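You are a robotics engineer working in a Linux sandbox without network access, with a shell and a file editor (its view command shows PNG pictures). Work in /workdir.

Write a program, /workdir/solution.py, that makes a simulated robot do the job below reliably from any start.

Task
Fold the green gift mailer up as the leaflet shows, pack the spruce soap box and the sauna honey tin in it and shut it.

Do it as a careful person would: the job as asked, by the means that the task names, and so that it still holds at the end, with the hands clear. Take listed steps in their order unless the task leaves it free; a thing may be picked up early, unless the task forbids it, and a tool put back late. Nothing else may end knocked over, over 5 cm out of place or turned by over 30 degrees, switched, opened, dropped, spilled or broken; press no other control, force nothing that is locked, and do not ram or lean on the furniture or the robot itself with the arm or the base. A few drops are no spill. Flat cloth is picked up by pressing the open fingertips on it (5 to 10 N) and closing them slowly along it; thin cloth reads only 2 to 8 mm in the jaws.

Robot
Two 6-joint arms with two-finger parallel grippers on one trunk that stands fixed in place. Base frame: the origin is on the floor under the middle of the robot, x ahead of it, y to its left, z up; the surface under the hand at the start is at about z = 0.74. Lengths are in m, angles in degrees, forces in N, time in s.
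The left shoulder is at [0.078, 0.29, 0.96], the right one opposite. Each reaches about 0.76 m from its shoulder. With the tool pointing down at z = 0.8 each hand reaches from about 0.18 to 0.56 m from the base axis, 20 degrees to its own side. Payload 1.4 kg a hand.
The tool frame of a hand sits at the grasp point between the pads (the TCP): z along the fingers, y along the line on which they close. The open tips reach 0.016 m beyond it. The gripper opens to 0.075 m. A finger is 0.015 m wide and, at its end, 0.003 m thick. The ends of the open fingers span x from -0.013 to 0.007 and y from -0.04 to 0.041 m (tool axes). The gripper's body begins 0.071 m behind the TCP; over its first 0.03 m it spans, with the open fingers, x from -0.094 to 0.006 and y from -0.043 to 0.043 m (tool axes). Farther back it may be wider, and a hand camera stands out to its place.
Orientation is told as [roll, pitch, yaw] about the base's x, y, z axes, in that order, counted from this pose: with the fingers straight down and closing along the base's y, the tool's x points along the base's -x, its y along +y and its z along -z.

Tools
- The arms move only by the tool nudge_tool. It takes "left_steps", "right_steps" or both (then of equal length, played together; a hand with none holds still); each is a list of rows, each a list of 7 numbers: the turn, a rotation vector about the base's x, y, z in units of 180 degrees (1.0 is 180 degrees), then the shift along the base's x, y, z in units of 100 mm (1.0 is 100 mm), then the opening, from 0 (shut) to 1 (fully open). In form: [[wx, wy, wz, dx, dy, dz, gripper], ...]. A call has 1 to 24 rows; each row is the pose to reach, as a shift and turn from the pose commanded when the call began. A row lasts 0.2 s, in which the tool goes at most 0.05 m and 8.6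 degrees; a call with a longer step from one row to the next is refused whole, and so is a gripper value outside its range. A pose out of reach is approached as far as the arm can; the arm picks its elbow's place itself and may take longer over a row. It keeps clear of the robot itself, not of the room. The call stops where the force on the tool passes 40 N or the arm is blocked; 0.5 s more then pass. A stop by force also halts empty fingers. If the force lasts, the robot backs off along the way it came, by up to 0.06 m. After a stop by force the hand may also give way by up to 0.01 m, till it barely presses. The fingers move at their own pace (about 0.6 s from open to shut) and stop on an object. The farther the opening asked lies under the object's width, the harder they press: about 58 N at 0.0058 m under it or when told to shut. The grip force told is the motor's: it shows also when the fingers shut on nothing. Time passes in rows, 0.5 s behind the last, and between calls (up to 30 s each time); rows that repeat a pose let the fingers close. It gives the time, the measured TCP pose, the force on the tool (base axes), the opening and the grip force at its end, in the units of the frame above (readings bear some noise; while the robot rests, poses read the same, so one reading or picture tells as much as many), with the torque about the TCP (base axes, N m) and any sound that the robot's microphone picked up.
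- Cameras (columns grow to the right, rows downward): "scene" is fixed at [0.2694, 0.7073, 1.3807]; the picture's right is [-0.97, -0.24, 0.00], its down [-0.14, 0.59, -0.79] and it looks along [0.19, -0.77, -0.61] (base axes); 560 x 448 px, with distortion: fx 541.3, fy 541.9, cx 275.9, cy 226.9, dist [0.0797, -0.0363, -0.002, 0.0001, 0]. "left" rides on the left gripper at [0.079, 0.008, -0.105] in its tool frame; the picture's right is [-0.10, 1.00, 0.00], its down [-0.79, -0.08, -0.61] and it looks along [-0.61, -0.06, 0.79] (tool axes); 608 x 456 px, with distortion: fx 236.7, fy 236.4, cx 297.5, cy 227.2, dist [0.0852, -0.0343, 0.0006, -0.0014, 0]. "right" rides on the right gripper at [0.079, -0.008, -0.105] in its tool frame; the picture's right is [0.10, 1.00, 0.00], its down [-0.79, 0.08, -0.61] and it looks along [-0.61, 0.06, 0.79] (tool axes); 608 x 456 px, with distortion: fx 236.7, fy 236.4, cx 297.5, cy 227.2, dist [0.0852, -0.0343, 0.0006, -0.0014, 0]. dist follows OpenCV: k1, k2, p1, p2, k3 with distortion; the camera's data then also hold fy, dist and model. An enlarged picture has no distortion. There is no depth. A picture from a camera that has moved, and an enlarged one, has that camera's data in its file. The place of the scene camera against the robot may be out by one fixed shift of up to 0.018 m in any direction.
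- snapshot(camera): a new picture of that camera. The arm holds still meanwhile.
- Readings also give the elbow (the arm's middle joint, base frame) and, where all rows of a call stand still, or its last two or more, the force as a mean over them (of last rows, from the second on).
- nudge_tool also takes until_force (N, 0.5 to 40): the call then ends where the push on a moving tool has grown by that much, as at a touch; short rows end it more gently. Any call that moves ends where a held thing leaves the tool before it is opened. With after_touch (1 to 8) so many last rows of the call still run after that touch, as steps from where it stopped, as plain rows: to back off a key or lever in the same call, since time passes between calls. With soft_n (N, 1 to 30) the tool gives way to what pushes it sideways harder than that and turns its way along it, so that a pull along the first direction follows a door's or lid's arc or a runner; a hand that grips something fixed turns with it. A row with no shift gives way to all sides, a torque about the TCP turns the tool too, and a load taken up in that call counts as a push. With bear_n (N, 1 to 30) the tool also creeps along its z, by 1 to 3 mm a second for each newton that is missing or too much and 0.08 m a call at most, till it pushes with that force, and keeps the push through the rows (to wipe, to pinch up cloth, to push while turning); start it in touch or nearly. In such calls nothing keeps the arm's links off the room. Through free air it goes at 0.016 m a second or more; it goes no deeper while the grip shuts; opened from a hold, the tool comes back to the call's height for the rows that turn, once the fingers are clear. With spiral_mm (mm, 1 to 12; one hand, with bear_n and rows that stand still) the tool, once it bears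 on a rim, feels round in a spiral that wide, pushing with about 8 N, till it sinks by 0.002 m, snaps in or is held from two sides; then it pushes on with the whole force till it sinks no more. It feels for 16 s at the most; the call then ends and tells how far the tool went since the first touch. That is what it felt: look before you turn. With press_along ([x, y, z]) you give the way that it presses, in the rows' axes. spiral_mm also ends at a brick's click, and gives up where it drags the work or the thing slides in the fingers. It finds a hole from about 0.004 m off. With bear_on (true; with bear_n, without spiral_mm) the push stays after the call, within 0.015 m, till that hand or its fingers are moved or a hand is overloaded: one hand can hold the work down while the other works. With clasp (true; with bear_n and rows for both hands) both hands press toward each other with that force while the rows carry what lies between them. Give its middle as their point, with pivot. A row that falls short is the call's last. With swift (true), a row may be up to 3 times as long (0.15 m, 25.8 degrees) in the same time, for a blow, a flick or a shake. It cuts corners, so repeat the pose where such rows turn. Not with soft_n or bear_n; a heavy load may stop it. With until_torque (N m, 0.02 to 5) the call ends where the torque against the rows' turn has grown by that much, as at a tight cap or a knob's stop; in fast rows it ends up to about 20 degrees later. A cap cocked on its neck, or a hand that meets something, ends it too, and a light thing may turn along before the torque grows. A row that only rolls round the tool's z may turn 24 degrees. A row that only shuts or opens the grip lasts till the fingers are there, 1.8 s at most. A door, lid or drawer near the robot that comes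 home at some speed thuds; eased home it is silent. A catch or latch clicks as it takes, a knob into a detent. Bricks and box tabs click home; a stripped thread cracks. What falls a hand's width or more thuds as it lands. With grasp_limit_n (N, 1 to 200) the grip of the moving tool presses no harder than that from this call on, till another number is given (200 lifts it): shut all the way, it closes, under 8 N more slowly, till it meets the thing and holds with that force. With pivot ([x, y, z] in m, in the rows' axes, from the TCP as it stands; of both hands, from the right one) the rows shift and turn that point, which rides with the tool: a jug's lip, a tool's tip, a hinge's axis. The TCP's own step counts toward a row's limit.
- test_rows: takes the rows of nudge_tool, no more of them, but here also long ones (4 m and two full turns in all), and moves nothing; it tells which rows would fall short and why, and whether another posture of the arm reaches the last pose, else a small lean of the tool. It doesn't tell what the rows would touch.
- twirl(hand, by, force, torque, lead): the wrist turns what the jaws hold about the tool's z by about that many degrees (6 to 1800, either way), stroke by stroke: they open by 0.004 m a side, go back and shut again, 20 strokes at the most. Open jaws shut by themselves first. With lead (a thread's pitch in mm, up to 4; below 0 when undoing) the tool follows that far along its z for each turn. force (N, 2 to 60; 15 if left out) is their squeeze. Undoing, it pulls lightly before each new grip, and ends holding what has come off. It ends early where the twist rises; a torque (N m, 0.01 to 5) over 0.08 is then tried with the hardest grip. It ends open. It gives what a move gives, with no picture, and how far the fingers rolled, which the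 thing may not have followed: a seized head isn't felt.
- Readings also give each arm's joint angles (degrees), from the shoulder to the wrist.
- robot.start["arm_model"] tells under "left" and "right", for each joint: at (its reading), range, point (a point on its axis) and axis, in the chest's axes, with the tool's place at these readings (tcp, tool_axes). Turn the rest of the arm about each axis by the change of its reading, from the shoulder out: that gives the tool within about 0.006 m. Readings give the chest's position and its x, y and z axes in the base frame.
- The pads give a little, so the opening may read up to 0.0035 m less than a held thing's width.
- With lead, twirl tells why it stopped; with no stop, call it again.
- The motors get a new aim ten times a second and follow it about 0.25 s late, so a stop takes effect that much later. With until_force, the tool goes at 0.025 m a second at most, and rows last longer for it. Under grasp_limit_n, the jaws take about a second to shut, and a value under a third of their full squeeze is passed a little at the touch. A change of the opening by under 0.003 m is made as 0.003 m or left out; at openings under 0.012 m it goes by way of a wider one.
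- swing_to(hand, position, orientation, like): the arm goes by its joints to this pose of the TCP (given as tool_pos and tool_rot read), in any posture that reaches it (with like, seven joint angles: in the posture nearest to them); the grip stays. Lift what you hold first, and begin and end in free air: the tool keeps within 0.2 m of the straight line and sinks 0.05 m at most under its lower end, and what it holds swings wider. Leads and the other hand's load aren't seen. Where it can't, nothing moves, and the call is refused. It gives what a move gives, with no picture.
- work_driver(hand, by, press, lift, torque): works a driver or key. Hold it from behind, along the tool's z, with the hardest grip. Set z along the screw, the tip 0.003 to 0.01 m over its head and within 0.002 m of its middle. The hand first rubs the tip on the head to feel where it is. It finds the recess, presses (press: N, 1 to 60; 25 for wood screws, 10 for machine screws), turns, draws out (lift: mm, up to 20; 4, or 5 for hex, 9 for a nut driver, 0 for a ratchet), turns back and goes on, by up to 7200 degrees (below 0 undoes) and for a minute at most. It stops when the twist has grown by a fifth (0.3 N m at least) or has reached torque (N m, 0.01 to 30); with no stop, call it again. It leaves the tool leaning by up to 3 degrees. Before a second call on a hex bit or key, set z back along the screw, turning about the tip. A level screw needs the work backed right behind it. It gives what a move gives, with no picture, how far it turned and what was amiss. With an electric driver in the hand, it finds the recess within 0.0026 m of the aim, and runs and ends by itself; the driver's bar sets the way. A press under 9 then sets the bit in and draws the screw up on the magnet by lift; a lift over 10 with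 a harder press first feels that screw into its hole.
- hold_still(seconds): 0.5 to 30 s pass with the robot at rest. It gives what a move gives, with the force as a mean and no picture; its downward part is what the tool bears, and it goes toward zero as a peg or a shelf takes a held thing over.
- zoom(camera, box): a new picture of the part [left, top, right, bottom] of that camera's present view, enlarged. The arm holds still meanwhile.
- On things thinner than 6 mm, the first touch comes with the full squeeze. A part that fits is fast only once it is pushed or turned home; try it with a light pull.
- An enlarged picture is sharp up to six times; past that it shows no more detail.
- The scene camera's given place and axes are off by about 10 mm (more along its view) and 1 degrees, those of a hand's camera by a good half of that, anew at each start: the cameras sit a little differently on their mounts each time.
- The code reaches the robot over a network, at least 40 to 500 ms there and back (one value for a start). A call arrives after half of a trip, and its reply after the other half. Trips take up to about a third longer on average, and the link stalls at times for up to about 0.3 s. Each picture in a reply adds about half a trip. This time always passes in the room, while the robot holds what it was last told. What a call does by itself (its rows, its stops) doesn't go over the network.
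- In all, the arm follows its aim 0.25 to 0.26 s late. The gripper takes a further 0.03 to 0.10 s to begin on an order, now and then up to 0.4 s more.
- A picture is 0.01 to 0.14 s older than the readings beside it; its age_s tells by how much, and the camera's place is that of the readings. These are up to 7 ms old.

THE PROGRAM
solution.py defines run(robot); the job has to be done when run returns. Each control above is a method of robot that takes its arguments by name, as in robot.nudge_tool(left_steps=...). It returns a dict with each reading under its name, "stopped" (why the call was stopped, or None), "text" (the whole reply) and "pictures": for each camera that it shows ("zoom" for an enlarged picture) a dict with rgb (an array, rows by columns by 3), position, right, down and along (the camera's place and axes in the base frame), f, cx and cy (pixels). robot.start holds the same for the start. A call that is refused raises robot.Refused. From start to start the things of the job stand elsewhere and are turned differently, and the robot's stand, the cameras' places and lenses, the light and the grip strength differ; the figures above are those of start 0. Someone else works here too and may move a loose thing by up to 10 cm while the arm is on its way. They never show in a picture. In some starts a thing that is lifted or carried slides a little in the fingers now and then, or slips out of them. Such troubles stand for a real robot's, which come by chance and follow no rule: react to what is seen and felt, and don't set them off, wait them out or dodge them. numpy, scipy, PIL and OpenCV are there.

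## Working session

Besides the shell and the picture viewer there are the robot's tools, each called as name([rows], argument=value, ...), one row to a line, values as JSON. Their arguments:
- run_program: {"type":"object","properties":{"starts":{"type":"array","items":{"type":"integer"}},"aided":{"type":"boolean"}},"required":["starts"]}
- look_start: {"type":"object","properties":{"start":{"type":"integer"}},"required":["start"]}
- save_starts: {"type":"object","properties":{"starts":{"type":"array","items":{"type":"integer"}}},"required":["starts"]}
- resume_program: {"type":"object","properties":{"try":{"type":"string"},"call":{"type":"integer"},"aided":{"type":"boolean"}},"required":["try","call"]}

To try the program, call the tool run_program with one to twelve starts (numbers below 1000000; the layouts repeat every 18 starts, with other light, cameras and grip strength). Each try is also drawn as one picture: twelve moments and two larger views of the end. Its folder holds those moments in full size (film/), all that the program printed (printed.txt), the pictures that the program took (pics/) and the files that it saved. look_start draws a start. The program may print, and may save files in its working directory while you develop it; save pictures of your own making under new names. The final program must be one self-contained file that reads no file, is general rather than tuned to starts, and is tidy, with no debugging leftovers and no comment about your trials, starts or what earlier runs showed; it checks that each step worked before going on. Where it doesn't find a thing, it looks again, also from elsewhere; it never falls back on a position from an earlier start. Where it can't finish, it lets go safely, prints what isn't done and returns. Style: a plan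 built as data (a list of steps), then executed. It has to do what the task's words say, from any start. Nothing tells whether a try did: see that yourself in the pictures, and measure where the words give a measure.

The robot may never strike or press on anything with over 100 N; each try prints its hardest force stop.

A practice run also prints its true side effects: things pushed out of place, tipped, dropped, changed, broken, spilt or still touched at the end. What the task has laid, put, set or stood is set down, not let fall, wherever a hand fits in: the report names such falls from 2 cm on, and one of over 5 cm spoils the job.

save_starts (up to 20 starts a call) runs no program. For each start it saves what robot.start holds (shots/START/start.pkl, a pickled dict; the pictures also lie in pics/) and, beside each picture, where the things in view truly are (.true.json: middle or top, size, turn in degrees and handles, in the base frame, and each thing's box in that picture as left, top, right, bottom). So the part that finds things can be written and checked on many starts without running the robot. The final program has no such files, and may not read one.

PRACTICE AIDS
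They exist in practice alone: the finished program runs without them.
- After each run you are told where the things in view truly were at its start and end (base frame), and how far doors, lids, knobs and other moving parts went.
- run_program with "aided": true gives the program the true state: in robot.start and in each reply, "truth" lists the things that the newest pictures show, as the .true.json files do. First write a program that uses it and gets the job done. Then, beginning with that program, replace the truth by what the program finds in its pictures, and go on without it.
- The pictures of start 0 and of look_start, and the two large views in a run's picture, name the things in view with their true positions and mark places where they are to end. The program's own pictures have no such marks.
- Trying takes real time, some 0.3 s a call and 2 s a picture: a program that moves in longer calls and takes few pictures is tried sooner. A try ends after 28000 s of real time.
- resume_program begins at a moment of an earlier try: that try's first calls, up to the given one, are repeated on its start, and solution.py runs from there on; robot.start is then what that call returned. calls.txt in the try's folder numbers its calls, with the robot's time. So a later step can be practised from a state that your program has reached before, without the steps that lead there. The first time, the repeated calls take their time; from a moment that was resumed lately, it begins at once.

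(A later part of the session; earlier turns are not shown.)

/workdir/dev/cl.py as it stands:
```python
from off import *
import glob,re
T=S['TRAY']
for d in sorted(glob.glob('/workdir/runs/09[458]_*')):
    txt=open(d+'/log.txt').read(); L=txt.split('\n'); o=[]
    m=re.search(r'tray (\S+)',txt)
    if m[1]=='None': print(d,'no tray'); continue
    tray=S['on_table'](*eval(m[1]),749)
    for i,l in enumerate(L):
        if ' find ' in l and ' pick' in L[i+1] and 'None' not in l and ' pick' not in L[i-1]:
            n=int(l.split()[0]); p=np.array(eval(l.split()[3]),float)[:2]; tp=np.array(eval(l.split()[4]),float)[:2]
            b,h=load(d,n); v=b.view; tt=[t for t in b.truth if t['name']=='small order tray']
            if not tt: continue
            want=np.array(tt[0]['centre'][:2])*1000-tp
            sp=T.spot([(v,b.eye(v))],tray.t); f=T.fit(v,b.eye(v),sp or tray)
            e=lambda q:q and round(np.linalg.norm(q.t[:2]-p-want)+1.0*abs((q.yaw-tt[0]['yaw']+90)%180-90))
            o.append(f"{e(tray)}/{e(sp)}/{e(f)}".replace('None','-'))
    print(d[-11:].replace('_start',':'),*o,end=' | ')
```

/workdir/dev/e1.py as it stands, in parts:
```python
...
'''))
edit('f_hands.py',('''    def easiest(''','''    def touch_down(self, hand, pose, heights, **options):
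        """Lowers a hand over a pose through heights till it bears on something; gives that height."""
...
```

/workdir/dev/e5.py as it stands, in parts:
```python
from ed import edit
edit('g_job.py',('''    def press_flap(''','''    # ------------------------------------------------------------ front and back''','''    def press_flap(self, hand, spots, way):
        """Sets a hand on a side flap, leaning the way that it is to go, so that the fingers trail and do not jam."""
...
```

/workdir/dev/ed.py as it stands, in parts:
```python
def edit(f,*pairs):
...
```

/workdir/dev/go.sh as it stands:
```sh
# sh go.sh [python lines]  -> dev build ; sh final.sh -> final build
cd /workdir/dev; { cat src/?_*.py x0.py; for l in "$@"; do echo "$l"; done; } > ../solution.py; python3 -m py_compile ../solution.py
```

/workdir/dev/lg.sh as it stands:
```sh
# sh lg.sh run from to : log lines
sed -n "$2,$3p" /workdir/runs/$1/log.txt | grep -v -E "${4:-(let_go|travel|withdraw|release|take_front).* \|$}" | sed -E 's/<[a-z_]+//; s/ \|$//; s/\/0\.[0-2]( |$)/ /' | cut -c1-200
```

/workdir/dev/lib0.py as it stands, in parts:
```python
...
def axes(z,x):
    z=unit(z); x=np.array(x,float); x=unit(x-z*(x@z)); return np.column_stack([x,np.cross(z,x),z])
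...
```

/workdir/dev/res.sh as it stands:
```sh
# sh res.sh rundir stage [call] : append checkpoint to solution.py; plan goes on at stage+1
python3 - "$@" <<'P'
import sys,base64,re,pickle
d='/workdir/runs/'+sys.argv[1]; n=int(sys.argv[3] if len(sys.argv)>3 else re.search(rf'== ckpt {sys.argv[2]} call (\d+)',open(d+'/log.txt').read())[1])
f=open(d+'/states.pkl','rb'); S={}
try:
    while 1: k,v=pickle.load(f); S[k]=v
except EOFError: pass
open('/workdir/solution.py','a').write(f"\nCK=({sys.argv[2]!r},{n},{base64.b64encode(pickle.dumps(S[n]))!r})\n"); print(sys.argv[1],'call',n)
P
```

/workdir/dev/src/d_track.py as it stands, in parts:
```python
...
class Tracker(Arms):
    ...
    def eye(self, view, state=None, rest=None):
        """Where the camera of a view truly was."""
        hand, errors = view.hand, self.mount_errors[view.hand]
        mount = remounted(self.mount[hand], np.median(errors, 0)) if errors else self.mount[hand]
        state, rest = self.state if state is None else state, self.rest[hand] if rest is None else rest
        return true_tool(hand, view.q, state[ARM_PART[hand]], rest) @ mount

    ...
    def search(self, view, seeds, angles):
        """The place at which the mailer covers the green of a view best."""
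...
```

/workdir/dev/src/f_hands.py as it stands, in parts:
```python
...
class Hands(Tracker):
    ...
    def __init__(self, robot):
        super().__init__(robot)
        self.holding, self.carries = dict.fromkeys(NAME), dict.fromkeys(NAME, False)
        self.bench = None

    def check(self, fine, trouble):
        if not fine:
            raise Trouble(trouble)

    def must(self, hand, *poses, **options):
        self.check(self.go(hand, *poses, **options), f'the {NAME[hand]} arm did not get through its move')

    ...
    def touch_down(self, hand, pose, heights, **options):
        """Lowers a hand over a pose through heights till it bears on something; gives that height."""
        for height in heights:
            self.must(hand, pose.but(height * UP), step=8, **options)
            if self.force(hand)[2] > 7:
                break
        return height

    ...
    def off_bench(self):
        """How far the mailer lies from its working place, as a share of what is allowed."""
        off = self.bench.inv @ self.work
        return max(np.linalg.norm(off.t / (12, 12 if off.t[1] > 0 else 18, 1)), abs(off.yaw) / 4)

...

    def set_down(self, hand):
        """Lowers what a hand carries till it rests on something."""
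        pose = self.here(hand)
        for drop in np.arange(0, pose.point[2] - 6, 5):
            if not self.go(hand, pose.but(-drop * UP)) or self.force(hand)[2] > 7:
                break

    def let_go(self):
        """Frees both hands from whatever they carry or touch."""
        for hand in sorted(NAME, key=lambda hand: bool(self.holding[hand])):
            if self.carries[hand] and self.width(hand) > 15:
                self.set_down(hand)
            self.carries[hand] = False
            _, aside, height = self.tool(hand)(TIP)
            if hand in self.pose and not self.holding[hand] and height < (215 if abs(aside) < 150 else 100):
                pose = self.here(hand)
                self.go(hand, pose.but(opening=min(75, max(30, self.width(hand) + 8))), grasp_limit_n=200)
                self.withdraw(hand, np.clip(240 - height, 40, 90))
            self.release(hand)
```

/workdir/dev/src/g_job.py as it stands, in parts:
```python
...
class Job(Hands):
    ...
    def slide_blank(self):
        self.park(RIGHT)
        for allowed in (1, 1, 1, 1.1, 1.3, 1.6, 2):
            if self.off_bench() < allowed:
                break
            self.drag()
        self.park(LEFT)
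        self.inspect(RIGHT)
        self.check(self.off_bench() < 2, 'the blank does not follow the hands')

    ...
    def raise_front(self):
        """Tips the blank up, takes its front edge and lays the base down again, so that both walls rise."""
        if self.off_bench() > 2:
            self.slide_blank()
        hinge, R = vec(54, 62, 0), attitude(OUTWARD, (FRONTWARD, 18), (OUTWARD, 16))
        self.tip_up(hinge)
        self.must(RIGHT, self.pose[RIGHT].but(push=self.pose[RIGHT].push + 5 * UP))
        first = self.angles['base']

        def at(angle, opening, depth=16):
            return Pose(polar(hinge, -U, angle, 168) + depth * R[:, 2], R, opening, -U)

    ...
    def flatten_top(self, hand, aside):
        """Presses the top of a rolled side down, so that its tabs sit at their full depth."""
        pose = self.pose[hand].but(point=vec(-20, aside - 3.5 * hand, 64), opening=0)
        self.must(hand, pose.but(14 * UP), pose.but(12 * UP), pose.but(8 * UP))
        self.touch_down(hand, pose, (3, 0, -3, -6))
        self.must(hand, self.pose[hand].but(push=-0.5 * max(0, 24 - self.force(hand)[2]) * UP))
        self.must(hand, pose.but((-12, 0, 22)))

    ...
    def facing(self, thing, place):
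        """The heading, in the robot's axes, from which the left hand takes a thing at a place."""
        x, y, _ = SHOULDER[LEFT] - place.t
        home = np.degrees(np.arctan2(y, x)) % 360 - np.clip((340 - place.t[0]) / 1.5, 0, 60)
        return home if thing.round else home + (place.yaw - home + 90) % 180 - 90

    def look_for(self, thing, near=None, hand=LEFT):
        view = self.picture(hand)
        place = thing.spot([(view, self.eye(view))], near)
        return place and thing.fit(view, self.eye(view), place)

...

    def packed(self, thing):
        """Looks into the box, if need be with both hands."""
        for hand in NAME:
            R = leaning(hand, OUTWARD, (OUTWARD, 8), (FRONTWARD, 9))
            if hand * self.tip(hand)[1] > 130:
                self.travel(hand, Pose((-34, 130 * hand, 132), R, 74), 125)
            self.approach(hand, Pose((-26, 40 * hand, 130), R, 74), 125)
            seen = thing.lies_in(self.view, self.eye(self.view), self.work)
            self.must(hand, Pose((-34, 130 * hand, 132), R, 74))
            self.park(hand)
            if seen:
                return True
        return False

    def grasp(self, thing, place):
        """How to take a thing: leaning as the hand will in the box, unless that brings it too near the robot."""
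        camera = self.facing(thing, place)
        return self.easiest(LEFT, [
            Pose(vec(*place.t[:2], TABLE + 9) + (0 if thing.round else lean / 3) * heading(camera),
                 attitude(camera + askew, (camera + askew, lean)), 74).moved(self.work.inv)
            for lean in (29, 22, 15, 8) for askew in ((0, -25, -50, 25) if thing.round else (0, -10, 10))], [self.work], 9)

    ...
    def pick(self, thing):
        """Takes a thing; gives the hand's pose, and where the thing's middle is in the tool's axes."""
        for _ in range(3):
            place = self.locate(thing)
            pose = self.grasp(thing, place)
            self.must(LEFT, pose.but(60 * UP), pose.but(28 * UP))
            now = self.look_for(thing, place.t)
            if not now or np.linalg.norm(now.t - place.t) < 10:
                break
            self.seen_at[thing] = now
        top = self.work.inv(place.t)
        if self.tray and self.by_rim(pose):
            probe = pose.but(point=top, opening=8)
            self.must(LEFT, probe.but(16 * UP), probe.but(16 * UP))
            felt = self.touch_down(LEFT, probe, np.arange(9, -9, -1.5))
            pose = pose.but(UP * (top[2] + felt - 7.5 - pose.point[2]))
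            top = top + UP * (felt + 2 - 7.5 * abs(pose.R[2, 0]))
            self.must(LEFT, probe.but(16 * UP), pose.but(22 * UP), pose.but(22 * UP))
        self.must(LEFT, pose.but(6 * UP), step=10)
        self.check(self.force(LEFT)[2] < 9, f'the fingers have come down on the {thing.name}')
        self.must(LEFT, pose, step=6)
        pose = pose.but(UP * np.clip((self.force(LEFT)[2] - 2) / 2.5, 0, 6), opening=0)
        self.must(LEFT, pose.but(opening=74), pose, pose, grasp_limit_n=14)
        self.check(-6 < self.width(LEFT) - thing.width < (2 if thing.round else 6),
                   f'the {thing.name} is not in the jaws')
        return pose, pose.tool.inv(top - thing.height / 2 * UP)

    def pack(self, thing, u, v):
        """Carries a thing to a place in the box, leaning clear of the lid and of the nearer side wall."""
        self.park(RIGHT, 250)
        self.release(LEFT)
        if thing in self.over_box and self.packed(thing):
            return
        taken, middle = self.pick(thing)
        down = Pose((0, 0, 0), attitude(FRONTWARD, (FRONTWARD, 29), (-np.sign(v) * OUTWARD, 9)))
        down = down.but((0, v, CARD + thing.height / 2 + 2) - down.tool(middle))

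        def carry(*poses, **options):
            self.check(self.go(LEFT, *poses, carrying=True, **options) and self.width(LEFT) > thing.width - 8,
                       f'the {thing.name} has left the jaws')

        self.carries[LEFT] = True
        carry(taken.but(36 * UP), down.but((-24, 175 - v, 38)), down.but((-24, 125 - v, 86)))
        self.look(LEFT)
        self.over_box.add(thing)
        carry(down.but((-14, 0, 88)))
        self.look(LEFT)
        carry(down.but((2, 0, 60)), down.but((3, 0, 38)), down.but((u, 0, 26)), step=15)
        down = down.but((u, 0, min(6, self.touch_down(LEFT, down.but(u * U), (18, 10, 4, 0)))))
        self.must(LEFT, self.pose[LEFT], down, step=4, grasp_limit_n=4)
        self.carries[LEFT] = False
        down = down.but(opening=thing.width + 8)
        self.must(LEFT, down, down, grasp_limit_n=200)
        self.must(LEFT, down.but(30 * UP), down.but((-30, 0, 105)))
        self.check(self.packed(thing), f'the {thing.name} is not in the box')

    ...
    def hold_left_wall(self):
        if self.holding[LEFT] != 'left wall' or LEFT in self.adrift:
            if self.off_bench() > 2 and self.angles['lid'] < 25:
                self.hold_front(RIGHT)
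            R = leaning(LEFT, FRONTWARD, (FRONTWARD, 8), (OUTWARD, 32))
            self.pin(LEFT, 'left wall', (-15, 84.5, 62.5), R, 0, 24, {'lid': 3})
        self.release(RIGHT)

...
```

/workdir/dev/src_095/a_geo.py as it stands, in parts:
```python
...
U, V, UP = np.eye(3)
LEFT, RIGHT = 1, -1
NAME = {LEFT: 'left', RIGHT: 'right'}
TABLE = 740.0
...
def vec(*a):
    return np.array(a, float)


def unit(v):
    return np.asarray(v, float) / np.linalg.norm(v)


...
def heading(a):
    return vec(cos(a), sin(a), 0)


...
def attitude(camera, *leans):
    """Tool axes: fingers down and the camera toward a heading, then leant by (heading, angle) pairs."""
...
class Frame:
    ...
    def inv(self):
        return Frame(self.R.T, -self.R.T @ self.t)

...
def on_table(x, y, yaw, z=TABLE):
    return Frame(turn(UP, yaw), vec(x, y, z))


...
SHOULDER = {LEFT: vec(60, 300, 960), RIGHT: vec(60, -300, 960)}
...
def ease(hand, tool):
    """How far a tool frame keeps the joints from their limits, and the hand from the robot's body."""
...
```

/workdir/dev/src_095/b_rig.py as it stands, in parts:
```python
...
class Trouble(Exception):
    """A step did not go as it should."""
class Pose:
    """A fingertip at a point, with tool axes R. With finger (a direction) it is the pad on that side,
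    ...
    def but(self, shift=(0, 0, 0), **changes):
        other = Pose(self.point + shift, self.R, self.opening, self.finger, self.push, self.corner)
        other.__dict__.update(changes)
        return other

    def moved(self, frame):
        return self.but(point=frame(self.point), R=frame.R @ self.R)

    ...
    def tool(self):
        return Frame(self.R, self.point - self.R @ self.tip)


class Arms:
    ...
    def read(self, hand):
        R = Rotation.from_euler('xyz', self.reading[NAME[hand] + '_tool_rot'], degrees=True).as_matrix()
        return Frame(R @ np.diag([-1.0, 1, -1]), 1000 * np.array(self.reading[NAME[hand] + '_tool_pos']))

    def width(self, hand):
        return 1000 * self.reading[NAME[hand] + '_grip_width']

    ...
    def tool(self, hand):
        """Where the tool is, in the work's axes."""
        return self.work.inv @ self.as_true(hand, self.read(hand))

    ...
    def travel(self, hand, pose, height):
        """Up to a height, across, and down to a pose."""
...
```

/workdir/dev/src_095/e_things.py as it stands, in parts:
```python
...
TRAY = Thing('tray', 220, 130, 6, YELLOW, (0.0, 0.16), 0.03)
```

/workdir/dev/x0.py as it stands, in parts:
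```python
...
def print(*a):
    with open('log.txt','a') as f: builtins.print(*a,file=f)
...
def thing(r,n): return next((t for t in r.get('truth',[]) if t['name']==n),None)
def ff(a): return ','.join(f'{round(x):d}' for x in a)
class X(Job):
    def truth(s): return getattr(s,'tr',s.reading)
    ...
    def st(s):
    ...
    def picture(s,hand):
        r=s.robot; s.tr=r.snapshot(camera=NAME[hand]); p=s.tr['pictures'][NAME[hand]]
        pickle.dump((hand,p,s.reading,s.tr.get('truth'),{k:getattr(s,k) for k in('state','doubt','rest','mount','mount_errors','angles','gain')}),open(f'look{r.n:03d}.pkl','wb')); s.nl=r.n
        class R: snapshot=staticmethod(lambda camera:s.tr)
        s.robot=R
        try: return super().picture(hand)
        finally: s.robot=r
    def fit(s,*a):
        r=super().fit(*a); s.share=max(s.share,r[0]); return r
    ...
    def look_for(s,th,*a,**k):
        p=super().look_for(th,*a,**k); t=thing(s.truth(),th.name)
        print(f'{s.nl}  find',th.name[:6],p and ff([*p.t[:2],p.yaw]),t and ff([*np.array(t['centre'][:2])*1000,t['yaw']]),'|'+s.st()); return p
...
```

```bash
cd /workdir/dev; cat x0.py; cat off.py; grep -n "def \|^[A-Z_, ]* = " src/a_geo.py src/d_track.py | cut -c1-170
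```

```text
import builtins,pickle,sys
from PIL import Image
np.set_printoptions(precision=1,suppress=True,linewidth=200)
def print(*a):
    with open('log.txt','a') as f: builtins.print(*a,file=f)
TN={'front wall':'front','back wall':'back','lid':'lid','tuck flap':'tuck'}
for _s in ('left','right'):
    for _a,_b in (('front ear','front ear'),('back ear','back ear'),('outer wall','outer'),('wall top','top'),('inner wall','inner'),('lid wing','wing')): TN[f'{_s} {_a}']=f'{_s} {_b}'
def ab(k): return 'S' if k=='base' else k[0].upper() if ' ' not in k else ''.join(w[0] for w in k.split())
def thing(r,n): return next((t for t in r.get('truth',[]) if t['name']==n),None)
def ff(a): return ','.join(f'{round(x):d}' for x in a)
class X(Job):
    def truth(s): return getattr(s,'tr',s.reading)
    def true_angles(s): return {TN[t['name'][18:]]:t['now'] for t in s.truth().get('truth',[]) if 'now' in t and t['name'][18:] in TN}
    def st(s):
        old=s.__dict__.setdefault('old',{}); o=''
        for k,v in sorted(s.true_angles().items()):
            if abs(v-old.get(k,0))>1.9: old[k]=v; o+=f' {ab(k)}={v:.0f}'
        for n,k in (('green gift mailer','M'),('spruce soap box','SOAP'),('sauna honey tin','TIN'),('small order tray','TRAY')):
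            m=thing(s.truth(),n)
            if m:
                v=np.r_[np.array(m['centre'])*1000-(0,0,741),(m['yaw']+90*(k=='M')+180)%360-180,m['tilt']]
                if np.abs(v-old.get(k,0)).max()>(2.5 if k=='M' else 6): old[k]=v; o+=f' {k}({ff(v)})'
        return o
    def who(s):
        f=sys._getframe(2); n=[]
        while f and f.f_code.co_name not in('attempt','run'):
            if f.f_code.co_name not in('move','go','must','carry','look'): n.append(f.f_code.co_name)
            f=f.f_back
        return '<'.join(n[:2])
    def play(s,rows,options):
        ok=super().play(rows,options); s.tr=s.reading
        with open('plays.pkl','ab') as f: pickle.dump((s.robot.n,dict(s.aim),{k:v for k,v in s.reading.items() if k not in('pictures','text')},options,set(s.adrift),list(rows[0][0])),f)
        if s.reading.get('heard'): print('   SOUND',s.reading['heard'])
        if not ok: print('   !',str(s.reading['stopped'])[:130],[str(v)[:130] for k,v in s.reading.items() if 'reach' in k])
        return ok
    def move(s,paths,**k):
        ok=super().move(paths,**k)
        print(s.robot.n,s.who(),*[f"{NAME[h][0]} {ff(s.tip(h))} e{ff(s.tip(h)-s.pose[h].point)} F{ff(s.force(h))} g{s.width(h):.0f}/{s.grip(h):.1f}" for h in paths],'|'+s.st()); s.save()
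        return ok
    def picture(s,hand):
        r=s.robot; s.tr=r.snapshot(camera=NAME[hand]); p=s.tr['pictures'][NAME[hand]]
        pickle.dump((hand,p,s.reading,s.tr.get('truth'),{k:getattr(s,k) for k in('state','doubt','rest','mount','mount_errors','angles','gain')}),open(f'look{r.n:03d}.pkl','wb')); s.nl=r.n
        class R: snapshot=staticmethod(lambda camera:s.tr)
        s.robot=R
        try: return super().picture(hand)
        finally: s.robot=r
    def fit(s,*a):
        r=super().fit(*a); s.share=max(s.share,r[0]); return r
    def look(s,hand,loose=None,*a,**k):
        s.share=0
        t=s.tool(hand)(TIP); ok=super().look(hand,loose,*a,**k); o=s.st()
        if s.truth().get('truth') and s.who()[:6] not in('survey','pack'): s.scene()
        T=s.true_angles(); print(f'{s.nl}  look {NAME[hand][0]} {s.share:.2f} d{ff(s.tool(hand)(TIP)-t)} W{ff(s.state[22:])}',*[f"{ab(n)}={s.angles[n]:.0f}/{T.get(n,np.nan):.0f}" for n in loose or {}],'|'+o+s.st())
        return ok
    def look_for(s,th,*a,**k):
        p=super().look_for(th,*a,**k); t=thing(s.truth(),th.name)
        print(f'{s.nl}  find',th.name[:6],p and ff([*p.t[:2],p.yaw]),t and ff([*np.array(t['centre'][:2])*1000,t['yaw']]),'|'+s.st()); return p
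    def scene(s):
        s.tr=s.robot.snapshot(camera='scene'); s.sc=s.tr['pictures']['scene']; Image.fromarray(s.sc['rgb']).save(f's{s.robot.n:03d}.jpg'); return s.sc
    def shot(s,name,at=(0,0,30),size=450):
        c=s.sc if hasattr(s,'sc') else s.scene(); d=s.work(at)/1000-c['position']; z=d@c['along']; u=c['cx']+c['f']*(d@c['right'])/z; v=c['cy']+c['f']*(d@c['down'])/z
        w=min(280,c['f']*size/2000/z); h=w*0.8; u=np.clip(u,w,560-w); v=np.clip(v,h,448-h)
        s.tr=s.robot.zoom(camera='scene',box=[int(u-w),int(v-h),int(u+w),int(v+h)]); Image.fromarray(s.tr['pictures']['zoom']['rgb']).save(name+'.png')
    def let_go(s):
        s.shot(f't{s.robot.n:03d}'); super().let_go(); s.shot(f't{s.robot.n:03d}')
    def save(s):
        d={k:v for k,v in s.__dict__.items() if k not in('robot','tr','sc','view')}|{'reading':{k:v for k,v in s.reading.items() if k not in('pictures','text')},'seen_at':{t.name:p for t,p in s.seen_at.items()},'over_box':set()}
        with open('states.pkl','ab') as f: pickle.dump((s.robot.n,d),f)
    def ckpt(s,k):
        s.save()
        print(f'== ckpt {k} call {s.robot.n} t={s.reading["clock"]} {PLAN[k][0]} |',*[f'{ab(k)}={v:.0f}' for k,v in sorted(s.old.items()) if k in PANELS],ff(s.old.get('M',())))
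class Count:
    def __init__(s,r,n=0): s.r=r; s.n=n; s.start=r.start; s.Refused=r.Refused
    def __getattr__(s,k):
        def f(**a): s.n+=1; return getattr(s.r,k)(**a)
        return f
class _P(pickle.Pickler):
    def reducer_override(s,o):
        if type(o).__name__ in('Frame','Pose','View'): return dict,([('__c',type(o).__name__),*o.__dict__.items()],)
        return NotImplemented
pickle.dump=lambda o,f:_P(f).dump(o)
def revive(o):
    if isinstance(o,dict):
        d={k:revive(v) for k,v in o.items() if k!='__c'}
        if '__c' not in o: return d
        x=object.__new__(globals()[o['__c']]); x.__dict__=d; return x
    return type(o)(map(revive,o)) if isinstance(o,(list,tuple)) else o
LAST=99; CK=None
def run(robot):
    global CK
    if robot.start['clock']<1: CK=None
    if CK:
        import base64; b=object.__new__(X); b.__dict__=revive(pickle.loads(base64.b64decode(CK[2]))); b.robot=Count(robot,CK[1]); b.over_box=set(); b.__dict__.setdefault('gain',{1:1,-1:1}); b.__dict__.setdefault('lid_stuck',False); b.__dict__.setdefault('carries',{1:False,-1:False}); b.seen_at={t:b.seen_at.get(t.name) for t in(SOAP,TIN)}
    else: b=X(Count(robot))
    for k in range(int(CK[0])+1 if CK else 0,min(len(PLAN),LAST+1)):
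        if not attempt(b,*PLAN[k]): print('FAILED',k,PLAN[k][0]); return
        if PLAN[k][1] is Job.choose_bench: print('bench',ff([*b.bench.t[:2],b.bench.yaw]),'tray',b.tray and ff([*b.tray.t[:2],b.tray.yaw]))
        else: b.ckpt(k)
    b.shot('end'); print('DONE')
import glob,pickle,re,sys,numpy as np,cv2
S={}; exec(''.join(open(f).read() for f in sorted(glob.glob('/workdir/dev/src/?_*.py')))+open('/workdir/dev/x0.py').read(),S)
def load(d,n):
    h,p,rd,tr,st=pickle.load(open(f'/workdir/runs/{d.split("/")[-1]}/look{int(n):03d}.pkl','rb'))
    b=object.__new__(S['Job']); b.__dict__=S['revive'](st); b.reading=rd; b.__dict__.setdefault('gain',{1:1.,-1:1.}); b.work=S['on_table'](*b.state[22:])
    class R: snapshot=staticmethod(lambda camera:{'pictures':{camera:p}})
    b.robot=R; b.view=b.picture(h); b.truth=tr; return b,h
src/a_geo.py:10:U, V, UP = np.eye(3)
src/a_geo.py:11:LEFT, RIGHT = 1, -1
src/a_geo.py:12:NAME = {LEFT: 'left', RIGHT: 'right'}
src/a_geo.py:13:TABLE = 740.0
src/a_geo.py:14:BACKWARD, OUTWARD, FRONTWARD = 0, 90, 180
src/a_geo.py:17:def vec(*a):
src/a_geo.py:21:def unit(v):
src/a_geo.py:25:def sin(a):
src/a_geo.py:29:def cos(a):
src/a_geo.py:33:def heading(a):
src/a_geo.py:37:def turn(axis, angle=1.0):
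src/a_geo.py:42:def turn_of(R):
src/a_geo.py:47:def attitude(camera, *leans):
src/a_geo.py:50:    R = np.column_stack([x, np.cross(-UP, x), -UP])
src/a_geo.py:52:        R = turn(heading(toward + 90), angle) @ R
src/a_geo.py:56:def leaning(hand, camera, *leans):
src/a_geo.py:64:    def __init__(self, R=np.eye(3), t=np.zeros(3)):
src/a_geo.py:67:    def __call__(self, p):
src/a_geo.py:70:    def __matmul__(self, other):
src/a_geo.py:74:    def inv(self):
src/a_geo.py:78:    def yaw(self):
src/a_geo.py:82:def on_table(x, y, yaw, z=TABLE):
src/a_geo.py:87:SHOULDER = {LEFT: vec(60, 300, 960), RIGHT: vec(60, -300, 960)}
src/a_geo.py:88:UPPER_ARM, FOREARM, WRIST, TOOL, TOOL_SIDE, ELBOW_ZERO = 264.0, 252.2, 73.9, 166.4, 43.7, 13.76
src/a_geo.py:89:JOINT_LOW, JOINT_HIGH = vec(-148, -88, 25, -88, 2, -118), vec(173, 118, 175, 88, 178, 118)
src/a_geo.py:90:SAG = vec(0, 0.1, 0.06, 0.7, 1.9, 0.8)                      # degrees per N m that the readings miss
src/a_geo.py:91:DRAG = vec(0.05, 0.22, 0.17, 0.7, 0.62, 0.85)               # degrees by which friction holds a joint back
src/a_geo.py:92:GIVE = SAG + np.degrees(1 / vec(280, 300, 250, 35, 13, 8))  # degrees per N m in all
src/a_geo.py:95:def joints(hand, tool):
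src/a_geo.py:114:def arm_at(hand, q):
src/a_geo.py:118:    def way(a):
src/a_geo.py:133:def ease(hand, tool):
src/a_geo.py:142:def within_reach(hand, tool, tip):
src/a_geo.py:149:        R = turn(toward, 1) @ tool.R
src/a_geo.py:154:def loaded(hand, tool, at, force):
src/a_geo.py:164:CARD = 3.0
src/a_geo.py:165:LID_HINGE = vec(54, 20, 62.2)
src/a_geo.py:168:def blank():
src/a_geo.py:171:    def box(u0, u1, v):
src/a_geo.py:196:PANELS = blank()
src/a_geo.py:199:def folded(angles):
src/a_geo.py:208:def outlines(angles):
src/a_geo.py:213:def polar(hinge, way, angle, radius, behind=0.0):
src/a_geo.py:218:def onward(way, angle):
src/a_geo.py:223:def on_tuck(lid, tuck, radius, behind=0.0):
src/d_track.py:4:ARM_DOUBT = vec(1, 1.8, 1.8, 2.5, 2, 4, 0.5, 0.5, 0.8, 0.8, 1.5)     # joint zeros, tool tilt, tool shift
src/d_track.py:5:LOOK_DOUBT = vec(1.6, 1.6, 1.3, 0.35, 0.35, 0.3)                     # what these leave unexplained
src/d_track.py:6:ARM_PART = {LEFT: slice(0, 11), RIGHT: slice(11, 22)}
src/d_track.py:7:MAILER_PART = slice(22, 25)
src/d_track.py:8:TIP = vec(0, 0, 16)
src/d_track.py:11:def sag(hand, q):
src/d_track.py:18:def nudged(tool, by):
src/d_track.py:20:    R = turn(by[3:]) @ tool.R
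src/d_track.py:24:def true_tool(hand, q, errors, rest):
src/d_track.py:32:    def __init__(self, robot):
src/d_track.py:43:    def as_true(self, hand, tool):
src/d_track.py:49:    def as_read(self, hand, tool):
src/d_track.py:54:    def picture(self, hand):
src/d_track.py:67:    def eye(self, view, state=None, rest=None):
src/d_track.py:74:    def fit(self, view, place, angles, loose, moved):
src/d_track.py:82:        def unpack(x):
src/d_track.py:94:            def misses(seen, shape):
src/d_track.py:110:    def accept(self, view, result):
src/d_track.py:115:    def search(self, view, seeds, angles):
src/d_track.py:119:        def climb(place, steps):
src/d_track.py:133:    def look(self, hand, loose=None, moved=3.0, guesses=()):
src/d_track.py:153:    def stands_out(self, name, *others):
src/d_track.py:161:    def shift_work(self, frame):
```

```bash
cd /workdir/dev; sed -i "s/m=re.search(r'tray (\\\\S+)',txt)/m=re.search(r'(?m)^bench \\\\S+ tray (\\\\S+)',txt)/" cl.py; grep -n "m=re" cl.py; timeout 500 python3 cl.py 2>&1 | tail -5
```

```text
6:    m=re.search(r'(?m)^bench \S+ tray (\S+)',txt)
094:18 94/88/91 92/88/90 | 094:20 94/92/90 92/90/89 | 094:21 91/88/91 90/90/91 | 094:24 100/90/92 99/90/90 | 094:26 95/91/- 95/89/90 | 094:28 | 094:29 91/90/91 91/89/- 91/89/90 92/91/- 91/89/- | 094:30 89/90/- 95/-/- | 094:33 | 094:35 94/90/89 93/-/- | 095:27 87/90/90 88/-/- | 095:28 95/89/93 96/-/- | 095:31 92/93/92 93/-/- | 095:33 101/95/94 99/93/90 99/99/95 | 095:34 97/89/88 98/-/- | 095:35 94/90/- 93/-/- | 095:36 96/88/91 95/89/91 | 095:37 92/89/91 91/91/90 | 095:38 94/93/90 94/91/90 | 095:39 91/90/90 91/91/92 | 098:40 97/88/90 96/89/89 | 098:41 97/91/90 96/93/89 | 098:42 104/94/- 105/90/91 | 098:43 99/94/90 101/-/- 101/-/- 106/-/- 107/-/- | 098:44 93/91/- 93/90/- 92/90/-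 | 098:45 97/91/90 96/90/92 | 098:47 93/90/92 91/87/92 | 098:48 91/92/91 93/-/- | 098:50 107/90/92 106/-/- | 098:52 100/88/- 102/-/- | 
```

```bash
cd /workdir/dev; sed -i "s/(q.yaw-tt\[0\]\['yaw'\]+90)%180-90/(q.yaw-tt[0]['yaw'])%180-90/" cl.py; timeout 500 python3 cl.py 2>&1 | tail -5
```

```text
094:18 10/4/1 8/4/2 | 094:20 6/4/4 4/2/2 | 094:21 5/2/2 4/4/2 | 094:24 12/2/2 11/2/1 | 094:26 9/5/- 9/3/2 | 094:28 | 094:29 5/4/2 5/3/- 5/3/3 6/5/- 5/3/- | 094:30 3/4/- 9/-/- | 094:33 | 094:35 8/4/3 7/-/- | 095:27 7/2/3 8/-/- | 095:28 9/3/4 10/-/- | 095:31 4/5/5 5/-/- | 095:33 13/7/5 11/5/3 11/11/7 | 095:34 17/9/6 18/-/- | 095:35 8/4/- 7/-/- | 095:36 12/4/1 11/5/2 | 095:37 4/1/6 3/3/3 | 095:38 4/3/2 4/1/2 | 095:39 5/4/1 5/5/2 | 098:40 13/4/3 12/5/2 | 098:41 7/1/3 6/3/2 | 098:42 16/6/- 17/2/3 | 098:43 9/4/2 11/-/- 11/-/- 18/-/- 19/-/- | 098:44 7/5/- 7/4/- 6/4/- | 098:45 9/3/3 8/2/5 | 098:47 7/4/4 5/5/2 | 098:48 5/6/2 7/-/- | 098:50 19/2/2 18/-/- | 098:52 20/8/- 22/-/- | 
```

```bash
cd /workdir/dev; cp -r src src_098; cat ed.py; python3 - <<'P'
from ed import edit
edit('f_hands.py',
 ("dict.fromkeys(NAME), dict.fromkeys(NAME, False)","dict.fromkeys(NAME), dict.fromkeys(NAME, 0)"),
 ("if self.carries[hand] and self.width(hand) > 15:","if self.still_carries(hand):"),
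 ("            self.carries[hand] = False\n","            self.carries[hand] = 0\n"),
 ("    def set_down(self, hand):",'''    def still_carries(self, hand):
        """Whether the jaws are as wide as the thing that they have taken."""
        return 0 < self.carries[hand] < self.width(hand) + 8

    def set_down(self, hand):'''))
edit('g_job.py',
 ("    def look_for(self","    def packed(self",'''    def look_for(self, thing, near=None):
        """Where a thing is seen by the left hand: roughly, and by the fit of its outline. Either may be None."""
        view = self.view = self.picture(LEFT)
        rough = thing.spot([(view, self.eye(view))], near)
        return rough, rough and thing.fit(view, self.eye(view), rough)

    def look_down(self, thing, place):
        """Looks for a thing from above a place."""
        camera = self.facing(thing, place)
        lean = np.clip((np.linalg.norm((place.t - SHOULDER[LEFT])[:2]) - 420) / 5, 3, 32)
        R = attitude(camera, (camera, lean))
        self.travel(LEFT, Pose(vec(*place.t[:2], TABLE + 22) - R @ (20, 0, 82), R, 74).moved(self.work.inv), 95)
        place = self.look_for(thing, place.t)[1] or self.look_for(thing)[1]
        if self.tray:
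            self.tray = TRAY.spot([(self.view, self.eye(self.view))], self.tray.t) or self.tray
        return place

    def locate(self, thing):
        """Where the top of a thing lies outside the box, as seen from right above it."""
        spots = [self.seen_at[thing], self.tray] + [on_table(x, y, 0) for y in (130, 300) for x in (330, 500)]
        for spot in filter(None, spots):
            for _ in range(3):
                place = self.look_down(thing, spot)
                if not place:
                    break
                self.seen_at[thing] = place
                if np.linalg.norm((place.t - spot.t)[:2]) < 25:
                    return place
                spot = place
        raise Trouble(f'the {thing.name} is not to be seen')

    def stays(self, thing, place):
        """Whether a thing is still at a place."""
        rough, fitted = self.look_for(thing, place.t)
        return rough and np.linalg.norm((fitted or rough).t - place.t) < (10 if fitted else 22)

'''),
 ("    def grasp(self","        self.must(LEFT, pose.but(6 * UP), step=10)",'''    def room(self, pose):
        """How far the jaws, closing at a pose, keep from the box and from the rim of the tray."""
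        pads = pose.tool([(x, y, 16) for x in (-8, 7) for y in range(-40, 41, 5)])
        room = (np.abs(pads[:, :2]) - (68, 102)).max(1)
        if self.tray:
            pads = (self.tray.inv @ self.work)(pads)
            room = np.minimum(room, np.abs((np.abs(pads[:, :2]) - (107, 62)).max(1)))
        return room.min()

    def grasp(self, thing, place):
        """How to take a thing: leaning as the hand will in the box, if the arm reaches that and the jaws have room."""
        camera = self.facing(thing, place)
        poses = [Pose(vec(*place.t[:2], TABLE + 9) + (0 if thing.round else lean / 3) * heading(camera),
                      attitude(camera + askew, (camera + askew, lean)), 74).moved(self.work.inv)
                 for lean in (29, 22, 15, 8) for askew in ((0, -25, -50, 25) if thing.round else (0, -10, 10))]
        return max(poses, key=lambda pose: min(9, ease(LEFT, self.work @ pose.tool)) + min(9, self.room(pose)))

    def draw_clear(self, pose, top):
        """Presses the fingertips on a thing's top and draws it to where the jaws have room for a pose."""
        shift = max((reach * heading(angle) for reach in (15, 25, 35) for angle in range(0, 360, 20)),
                    key=lambda shift: min(20, self.room(pose.but(shift))))
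        tips = pose.but(point=top, opening=8)
        self.must(LEFT, tips.but(16 * UP), tips.but(16 * UP))
        tips = tips.but(self.touch_down(LEFT, tips, np.arange(9, -9, -1.5)) * UP)
        self.must(LEFT, *[tips.but(share * shift, push=3 * share * unit(shift) - 2 * UP) for share in (0, 1)], step=6)
        self.must(LEFT, tips.but(shift + 30 * UP))

    def pick(self, thing):
        """Takes a thing; gives the hand's pose, and where the thing's middle is in the tool's axes."""
        for looks_left in (3, 2, 1, 0):
            place = self.locate(thing)
            pose, top = self.grasp(thing, place), self.work.inv(place.t)
            self.must(LEFT, pose.but(60 * UP), pose.but(28 * UP))
            if looks_left and self.stays(thing, place):
                if self.room(pose) > 7:
                    break
                self.draw_clear(pose, top)
'''),
 ("carrying=True, **options) and self.width(LEFT) > thing.width - 8,","carrying=True, **options) and self.still_carries(LEFT),"),
 ("self.carries[LEFT] = True","self.carries[LEFT] = thing.width"),
 ("self.carries[LEFT] = False","self.carries[LEFT] = 0"),
 ("vec(-20, aside - 3.5 * hand, 64), opening=0)","vec(-20, aside - 2 * hand, 64), opening=3)"),
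 ("(-15, 84.5, 62.5)","(-15, 85.5, 62.5)"),
 ("self.check(self.off_bench() < 2, 'the blank","self.check(self.off_bench() < 2.5, 'the blank"),
 ("        if self.off_bench() > 2:\n            self.slide_blank()","        if self.off_bench() > 2.5:\n            self.slide_blank()"))
s=open('x0.py').read()
s=s.replace("""p=super().look_for(th,*a,**k); t=thing(s.truth(),th.name)""","""ro,p=super().look_for(th,*a,**k); t=thing(s.truth(),th.name)""").replace("""'|'+s.st()); return p
""","""'rough',ro and ff(ro.t[:2]),'|'+s.st()); return ro,p
    def grasp(s,*a):
        p=super().grasp(*a); print('  room',round(s.room(p)),'ease',round(ease(LEFT,s.work@p.tool))); return p
""")
open('x0.py','w').write(s)
P
grep -n -E "ckpt 16|Trouble|held thing" /workdir/runs/098_start43/log.txt | tail -12 | cut -c1-160
```

```text
def edit(f,*pairs):
    s=open('/workdir/dev/src/'+f).read()
    for p in pairs:
        if len(p)==2:
            assert s.count(p[0])==1,(s.count(p[0]),p[0]); s=s.replace(*p)
        else:
            i=s.index(p[0]); j=s.index(p[1],i) if p[1] else len(s); s=s[:i]+p[2]+s[j:]
    open('/workdir/dev/src/'+f,'w').write(s)
327:== ckpt 16 call 349 t=453.8 pack the spruce soap box | B=88 F=92 lbe=90 lfe=89 li=100 lo=90 lt=80 L=0 rbe=90 rfe=90 ri=101 ro=90 rt=80 407,-91,1,-11,0
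336:   ! stopped in row 7 (left hand): the held thing left the tool; the commanded pose is now the measured one []
338:Trouble in the step "pack the sauna honey tin": the sauna honey tin has left the jaws.
378:Trouble in the step "pack the sauna honey tin": the sauna honey tin has left the jaws.
422:Trouble in the step "pack the sauna honey tin": the sauna honey tin has left the jaws.
454:Trouble in the step "pack the sauna honey tin": the sauna honey tin has left the jaws.
```

```bash
cd /workdir/dev; sh lg.sh 098_start43 328 345 zzz; sh go.sh "LAST=17"; sh res.sh 098_start43 16 358
```

```text
350 travel r -22,-249,135 e-2,1,0 F-2,1,0 g70 
351 travel l -62,372,105 e1,0,0 F-1,0,0 g74 
352  find sauna  409,268,22 403,278,-90
353 pick l -91,361,35 e-9,0,-2 F0,0,0 g74 
354  find sauna  405,267,-17 403,278,-90
355 pick l -84,362,14 e-2,1,-1 F-1,-1,2 g74 
356 pick l -83,363,9 e-1,1,0 F0,0,1 g74 
357 pick l -81,362,9 e1,1,0 F-2,0,0 g52/10.9
   ! stopped in row 7 (left hand): the held thing left the tool; the commanded pose is now the measured one []
358 pack l -23,159,65 e1,34,-32 F-1,1,0 g36 | TIN(414,181,8,-96,0)
Trouble in the step "pack the sauna honey tin": the sauna honey tin has left the jaws.
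360 set_down l -24,159,66 e0,0,1 F0,0,-1 g14 
361 set_down l -25,161,59 e-1,1,-1 F0,0,1 g0/0.5
362 set_down l -25,159,54 e-1,0,-2 F1,0,1 g0/0.6
363 set_down l -24,159,50 e0,0,0 F0,0,1 g0 
364 set_down l -23,159,45 e0,0,0 F1,0,2 g0 
365 set_down l -24,159,40 e0,0,0 F0,-1,2 g0/0.4
366 set_down l -23,159,35 e0,0,0 F0,0,1 g0 
098_start43 call 358
```

resume_program(try="098_start43", call=358, aided=true)

```text
start 43: the program ran to its end; ended at 528 s after 48 calls; force stops 0; side effects: none; picture: runs/099_start43/film.png
truly, at the start (base frame, m): green gift mailer middle [0.251, -0.126, 0.741], turned -80.0 degrees; spruce soap box middle [0.311, 0.267, 0.753], turned -80.0 degrees; green gift mailer inside top [0.255, -0.125, 0.743], turned -80.0 degrees; sauna honey tin middle [0.403, 0.278, 0.753], turned -90.0 degrees; green gift mailer back wall middle [0.334, -0.111, 0.741], turned to -0.0 degrees (shut 90.0, open 0.0); green gift mailer left back ear middle [0.314, -0.004, 0.741], turned to 0.0 degrees (shut 90.0, open 0.0); green gift mailer lid middle [0.416, -0.096, 0.741], turned to -0.0 degrees (shut 90.0, open 0.0); green gift mailer left lid wing middle [0.399, 0.002, 0.741], turned to 0.0 degrees (shut 90.0, open 0.0); green gift mailer left outer wall middle [0.23, -0.008, 0.741], turned to -0.0 degrees (shut 90.0, open 0.0); green gift mailer right back ear middle [0.352, -0.218, 0.741], turned to 0.0 degrees (shut 90.0, open 0.0); green gift mailer left wall top middle [0.224, 0.025, 0.741], turned to 0.0 degrees (shut 90.0, open 0.0); water jug middle [0.435, 0.77, 0.912], turned -70.0 degrees; green gift mailer right lid wing middle [0.434, -0.194, 0.741], turned to 0.0 degrees (shut 90.0, open 0.0); green gift mailer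 tuck flap middle [0.494, -0.082, 0.741], turned to -0.0 degrees (shut 90.0, open 0.0); green gift mailer front wall middle [0.168, -0.14, 0.741], turned to -0.0 degrees (shut 90.0, open 0.0); green gift mailer right outer wall middle [0.272, -0.243, 0.741], turned to -0.0 degrees (shut 90.0, open 0.0)
truly, at the end (base frame, m): green gift mailer middle [0.406, -0.092, 0.741], turned -101.0 degrees; spruce soap box middle [0.411, -0.128, 0.752], turned -12.0 degrees; green gift mailer inside top [0.41, -0.092, 0.743], turned -101.0 degrees; sauna honey tin middle [0.415, -0.061, 0.752], turned -42.0 degrees; green gift mailer left lid wing middle [0.48, -0.005, 0.855], turned to -1.1 degrees (shut 90.0, open 0.0); green gift mailer left wall top middle [0.423, -0.008, 0.803], turned to 79.9 degrees (shut 90.0, open 0.0); green gift mailer left outer wall middle [0.423, -0.005, 0.772], turned to 89.6 degrees (shut 90.0, open 0.0); green gift mailer left inner wall middle [0.422, -0.012, 0.774], turned to 99.3 degrees (shut 90.0, open 0.0); green gift mailer left back ear middle [0.453, -0.014, 0.771], turned to 89.5 degrees (shut 90.0, open 0.0); green gift mailer right lid wing middle [0.442, -0.2, 0.855], turned to 0.1 degrees (shut 90.0, open 0.0); green gift mailer right wall top middle [0.39, -0.175, 0.803], turned to 79.9 degrees (shut 90.0, open 0.0); green gift mailer lid middle [0.461, -0.102, 0.855], turned to -0.3 degrees (shut 90.0, open 0.0); green gift mailer tuck flap middle [0.462, -0.103, 0.934], turned to 0.0 degrees (shut 90.0, open 0.0); green gift mailer right outer wall middle [0.389, -0.178, 0.772], turned to 89.6 degrees (shut 90.0, open 0.0); green gift mailer right front ear middle [0.36, -0.169, 0.771], turned to 89.5 degrees (shut 90.0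, open 0.0); green gift mailer right inner wall middle [0.391, -0.172, 0.774], turned to 99.4 degrees (shut 90.0, open 0.0)
truly, parts that move: green gift mailer back wall turns from 90 (shut) to 0 (open) degrees: -0 at the start, -0 to 157.6 on the way, 89.4 at the end; green gift mailer left back ear turns from 90 (shut) to 0 (open) degrees: 0 at the start, -52.5 to 163.6 on the way, 89.5 at the end; green gift mailer lid turns from 90 (shut) to 0 (open) degrees: -0 at the start, -0.5 to 2.3 on the way, -0.3 at the end; green gift mailer left lid wing turns from 90 (shut) to 0 (open) degrees: 0 at the start, -1.2 to 1.3 on the way, -1.1 at the end; green gift mailer left outer wall turns from 90 (shut) to 0 (open) degrees: -0 at the start, -0.1 to 90.5 on the way, 89.6 at the end; green gift mailer right back ear turns from 90 (shut) to 0 (open) degrees: 0 at the start, -52.5 to 164.7 on the way, 89.5 at the end; green gift mailer left wall top turns from 90 (shut) to 0 (open) degrees: 0 at the start, -0.3 to 99 on the way, 79.9 at the end; green gift mailer right lid wing turns from 90 (shut) to 0 (open) degrees: 0 at the start, 0 to 0.1 on the way, 0.1 at the end
```

```bash
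cd /workdir/dev; sh lg.sh 099_start43 1 70 zzz | cut -c1-150
```

```text
359 travel r -21,-250,135 e-1,0,0 F-2,1,-1 g70 
360 travel r -21,-251,134 e-1,-1,-1 F4,-1,-1 g70 
361 travel l -63,363,103 e4,0,-1 F-4,0,-1 g74 
362 travel l -70,363,105 e-3,-1,0 F-3,-1,-1 g74 
363  find sauna  415,175,-15 414,181,-96 rough 409,184
364 travel l -45,270,107 e-5,0,2 F-5,1,0 g74 
365  find sauna  416,172,23 414,181,-96 rough 415,175
  room 13 ease 48
366 pick l -65,271,37 e-11,1,0 F1,0,2 g74 
367  find sauna  None 414,181,-96 rough 410,181
368 pick l -59,269,16 e-4,0,1 F-1,0,2 g74 
369 pick l -58,269,10 e-3,0,1 F0,0,1 g74 
370 pick l -57,268,10 e-2,-1,1 F-2,0,-1 g51/9.3
   ! stopped in row 7 (left hand): the held thing left the tool; the commanded pose is now the measured one []
371 pack l -28,168,58 e-4,43,-39 F0,0,0 g23 | TIN(439,139,8,-53,0)
Trouble in the step "pack the sauna honey tin": the sauna honey tin has left the jaws.
374 let_go l -28,167,59 e0,-1,1 F1,0,-1 g31 
375 withdraw l -67,155,137 e4,-1,-1 F0,0,-2 g31 
377 travel r -20,-250,135 e0,0,0 F-2,0,-1 g70 
378 travel r -21,-252,136 e-1,-2,1 F-2,0,-1 g70 
379 travel l -32,269,104 e6,1,-1 F-3,1,0 g74 
380 travel l -45,267,106 e-7,-1,1 F-3,1,0 g74 
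381  find sauna  438,128,-19 439,139,-53 rough 434,136
382 travel l -13,227,106 e-7,-2,1 F-6,1,0 g74 
383  find sauna  440,130,25 439,139,-53 rough 438,134
  room 49 ease 56
384 pick l -34,234,36 e-13,1,-1 F0,0,0 g74 
385  find sauna  None 439,139,-53 rough 428,136
386 pick l -28,233,16 e-7,-1,1 F0,-1,2 g74 
387 pick l -27,233,9 e-6,-1,0 F0,0,2 g74 
388 pick l -26,232,9 e-5,-1,0 F-1,0,1 g51/13.0
389 pack l -26,119,100 e-2,-6,3 F-2,2,0 g51/13.0 | TIN(415,27,99,-42,8)
390  look l 0.70 d5,0,2 W406,-102,-13
391 pack l -19,27,100 e-5,-5,1 F-3,3,-1 g51/13.2 | TIN(397,-63,97,-41,9)
392  look l 0.74 d-3,-1,2 W407,-102,-12
393 pack l -9,31,38 e-7,0,1 F-1,1,1 g51/13.4 | TIN(413,-58,34,-41,10)
394 touch_down l -8,30,30 e-6,-1,1 F-1,0,1 g51/12.9 | TIN(414,-59,25,-41,10)
395 touch_down l -8,30,22 e-6,-1,1 F0,1,0 g51/12.9 | TIN(414,-59,18,-41,10)
396 touch_down l -8,30,19 e-6,-1,4 F-2,1,5 g51/13.6
397 touch_down l -8,31,17 e-6,-1,6 F-5,4,10 g51/14.0
398 pack l -6,30,12 e-4,-1,1 F-4,4,3 g52/5.2 | TIN(415,-61,12,-42,2)
399 pack l -6,32,12 e-4,0,1 F0,0,6 g62 
400 pack l -37,27,114 e-5,-4,-2 F0,1,-1 g62 
401 travel l -33,39,131 e-7,-1,1 F-5,4,-1 g74 
402  look l 0.64 d-2,2,-3 W408,-104,-13
404 packed l -43,130,132 e-9,0,0 F3,-1,0 g74 
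405 travel l -27,179,137 e-7,-1,2 F-5,0,-1 g71 
== ckpt 17 call 405 t=527.7 pack the sauna honey tin | B=88 F=92 lbe=90 lfe=89 li=100 lo=90 lt=80 L=0 rbe=90 rfe=90 ri=101 ro=90 rt=80 407,-91,1,-11,0
DONE
```

```bash
cd /workdir/dev; python3 - <<'P'
import glob,re
o=[]
for d in sorted(glob.glob('/workdir/runs/0[789]*')):
    try: L=open(d+'/log.txt').read().split('\n')
    except: continue
    for i,l in enumerate(L[:-1]):
        m=re.match(r'\d+ pick\S* l (\S+) e\S+ F(\S+) g(\d+)/(\S+)',l)
        if m and 40<int(m[3])<60:
            s=re.search(r'row (\d+).*held',L[i+1]); 
            later=[x for x in L[i+2:i+9] if 'held thing' in x]
            o.append(f"{d[-11:].replace('_start',':').lstrip('/')} {m[3]}/{m[4]}{' SLIP'+s[1] if s else ''}{' later' if later else ''}")
print(' | '.join(o))
P
```

```text
075:0 50/14.5 SLIP5 | 075:0 50/15.9 | 075:0 53/11.9 | 075:1 50/15.7 | 075:1 52/12.1 | 075:12 50/16.3 | 075:12 53/12.9 | 077:15 50/12.8 | 077:15 52/11.3 | 077:2 50/12.1 | 077:2 52/15.4 | 077:3 50/15.5 | 077:3 52/13.6 | 077:4 50/11.7 | 077:4 52/9.0 | 077:5 50/13.5 | 077:5 52/10.5 | 077:6 50/13.2 | 077:6 52/13.3 | 077:9 50/14.7 | 077:9 53/14.6 | 081:0 50/14.6 | 081:0 53/12.9 | 081:10 50/15.3 | 081:10 52/12.8 | 081:11 50/13.3 | 081:11 53/15.9 | 081:14 50/14.2 | 081:14 52/14.8 | 081:17 50/15.0 | 081:17 52/14.1 | 081:8 54/13.1 SLIP9 | 081:8 50/12.5 | 081:8 52/12.9 | 081:9 50/14.9 | 081:9 53/9.5 | 084:1 50/16.7 | 084:1 52/12.6 | 084:10 50/15.4 | 084:10 51/15.8 | 084:15 50/14.4 | 084:15 52/11.4 | 084:16 52/12.4 | 084:16 52/12.7 | 084:2 50/14.0 | 084:2 52/12.0 SLIP5 | 084:2 55/10.5 | 084:2 57/12.0 | 084:3 50/13.5 | 084:3 52/13.7 | 084:4 50/14.0 | 084:4 52/15.7 | 084:5 50/14.0 | 084:5 52/14.1 | 084:6 50/14.0 | 084:6 52/13.6 | 084:7 50/14.2 | 084:7 53/12.5 | 085:0 50/14.0 | 085:0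 53/14.2 | 085:11 50/14.4 | 085:11 53/10.4 | 085:12 50/13.9 | 085:12 53/14.2 | 085:16 50/12.4 | 085:16 52/13.7 | 085:2 50/14.4 | 085:2 52/14.1 SLIP7 | 085:2 52/10.9 | 085:32 50/11.7 | 085:32 52/10.8 | 085:6 50/15.7 | 085:6 52/12.4 | 091:0 50/14.3 | 091:0 53/11.5 | 091:13 50/15.5 | 091:13 52/11.0 | 091:16 52/12.5 | 091:16 52/14.6 | 091:16 52/14.1 | 091:16 52/9.4 | 091:19 50/14.8 | 091:19 52/14.3 | 091:21 50/14.6 | 091:21 52/14.6 | 091:22 50/14.8 | 091:22 52/11.5 | 091:23 50/14.7 | 091:23 53/13.2 | 091:25 50/12.5 | 091:25 53/9.4 | 091:26 53/11.3 | 091:26 54/8.8 | 091:26 53/12.0 | 091:26 53/13.1 | 091:27 50/13.4 | 091:27 52/12.2 | 094:18 50/13.8 | 094:18 53/16.8 | 094:20 50/17.3 | 094:20 52/11.0 | 094:21 50/15.1 | 094:21 52/15.4 | 094:24 50/14.4 | 094:24 52/17.5 | 094:26 54/12.0 | 094:26 53/13.5 | 094:29 50/12.1 | 094:29 52/12.8 SLIP6 | 094:29 52/14.1 | 094:30 50/12.9 | 094:30 52/10.5 | 094:35 50/13.5 | 094:35 52/14.1 | 095:27 50/12.6 | 095:27 53/15.1 | 095:28 50/16.7 | 095:28 52/15.9 | 095:31 50/15.4 | 095:31 52/13.5 | 095:33 50/13.7 | 095:33 52/9.6 | 095:34 50/13.6 | 095:34 52/13.6 | 095:35 50/13.5 | 095:35 52/10.6 | 095:36 50/14.0 | 095:36 52/14.3 | 095:37 50/14.2 | 095:37 52/14.0 | 095:38 50/13.6 | 095:38 52/15.5 | 095:39 50/16.3 | 095:39 52/14.2 | 096:33 50/13.3 | 098:40 50/13.2 | 098:40 52/14.4 | 098:41 50/10.5 | 098:41 52/12.9 | 098:42 50/14.1 | 098:42 52/13.5 | 098:43 50/14.4 | 098:43 52/10.9 SLIP7 | 098:43 55/7.9 | 098:43 54/10.4 | 098:43 54/9.9 | 098:44 53/12.2 | 098:44 52/12.8 | 098:45 50/13.9 | 098:45 52/11.7 | 098:47 50/13.3 | 098:47 52/13.7 | 098:48 50/13.3 | 098:48 52/12.6 | 098:50 50/14.8 | 098:50 53/10.9 | 098:52 50/11.6 | 098:52 52/14.2 | 099:43 51/9.3 SLIP7 | 099:43 51/13.0
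```

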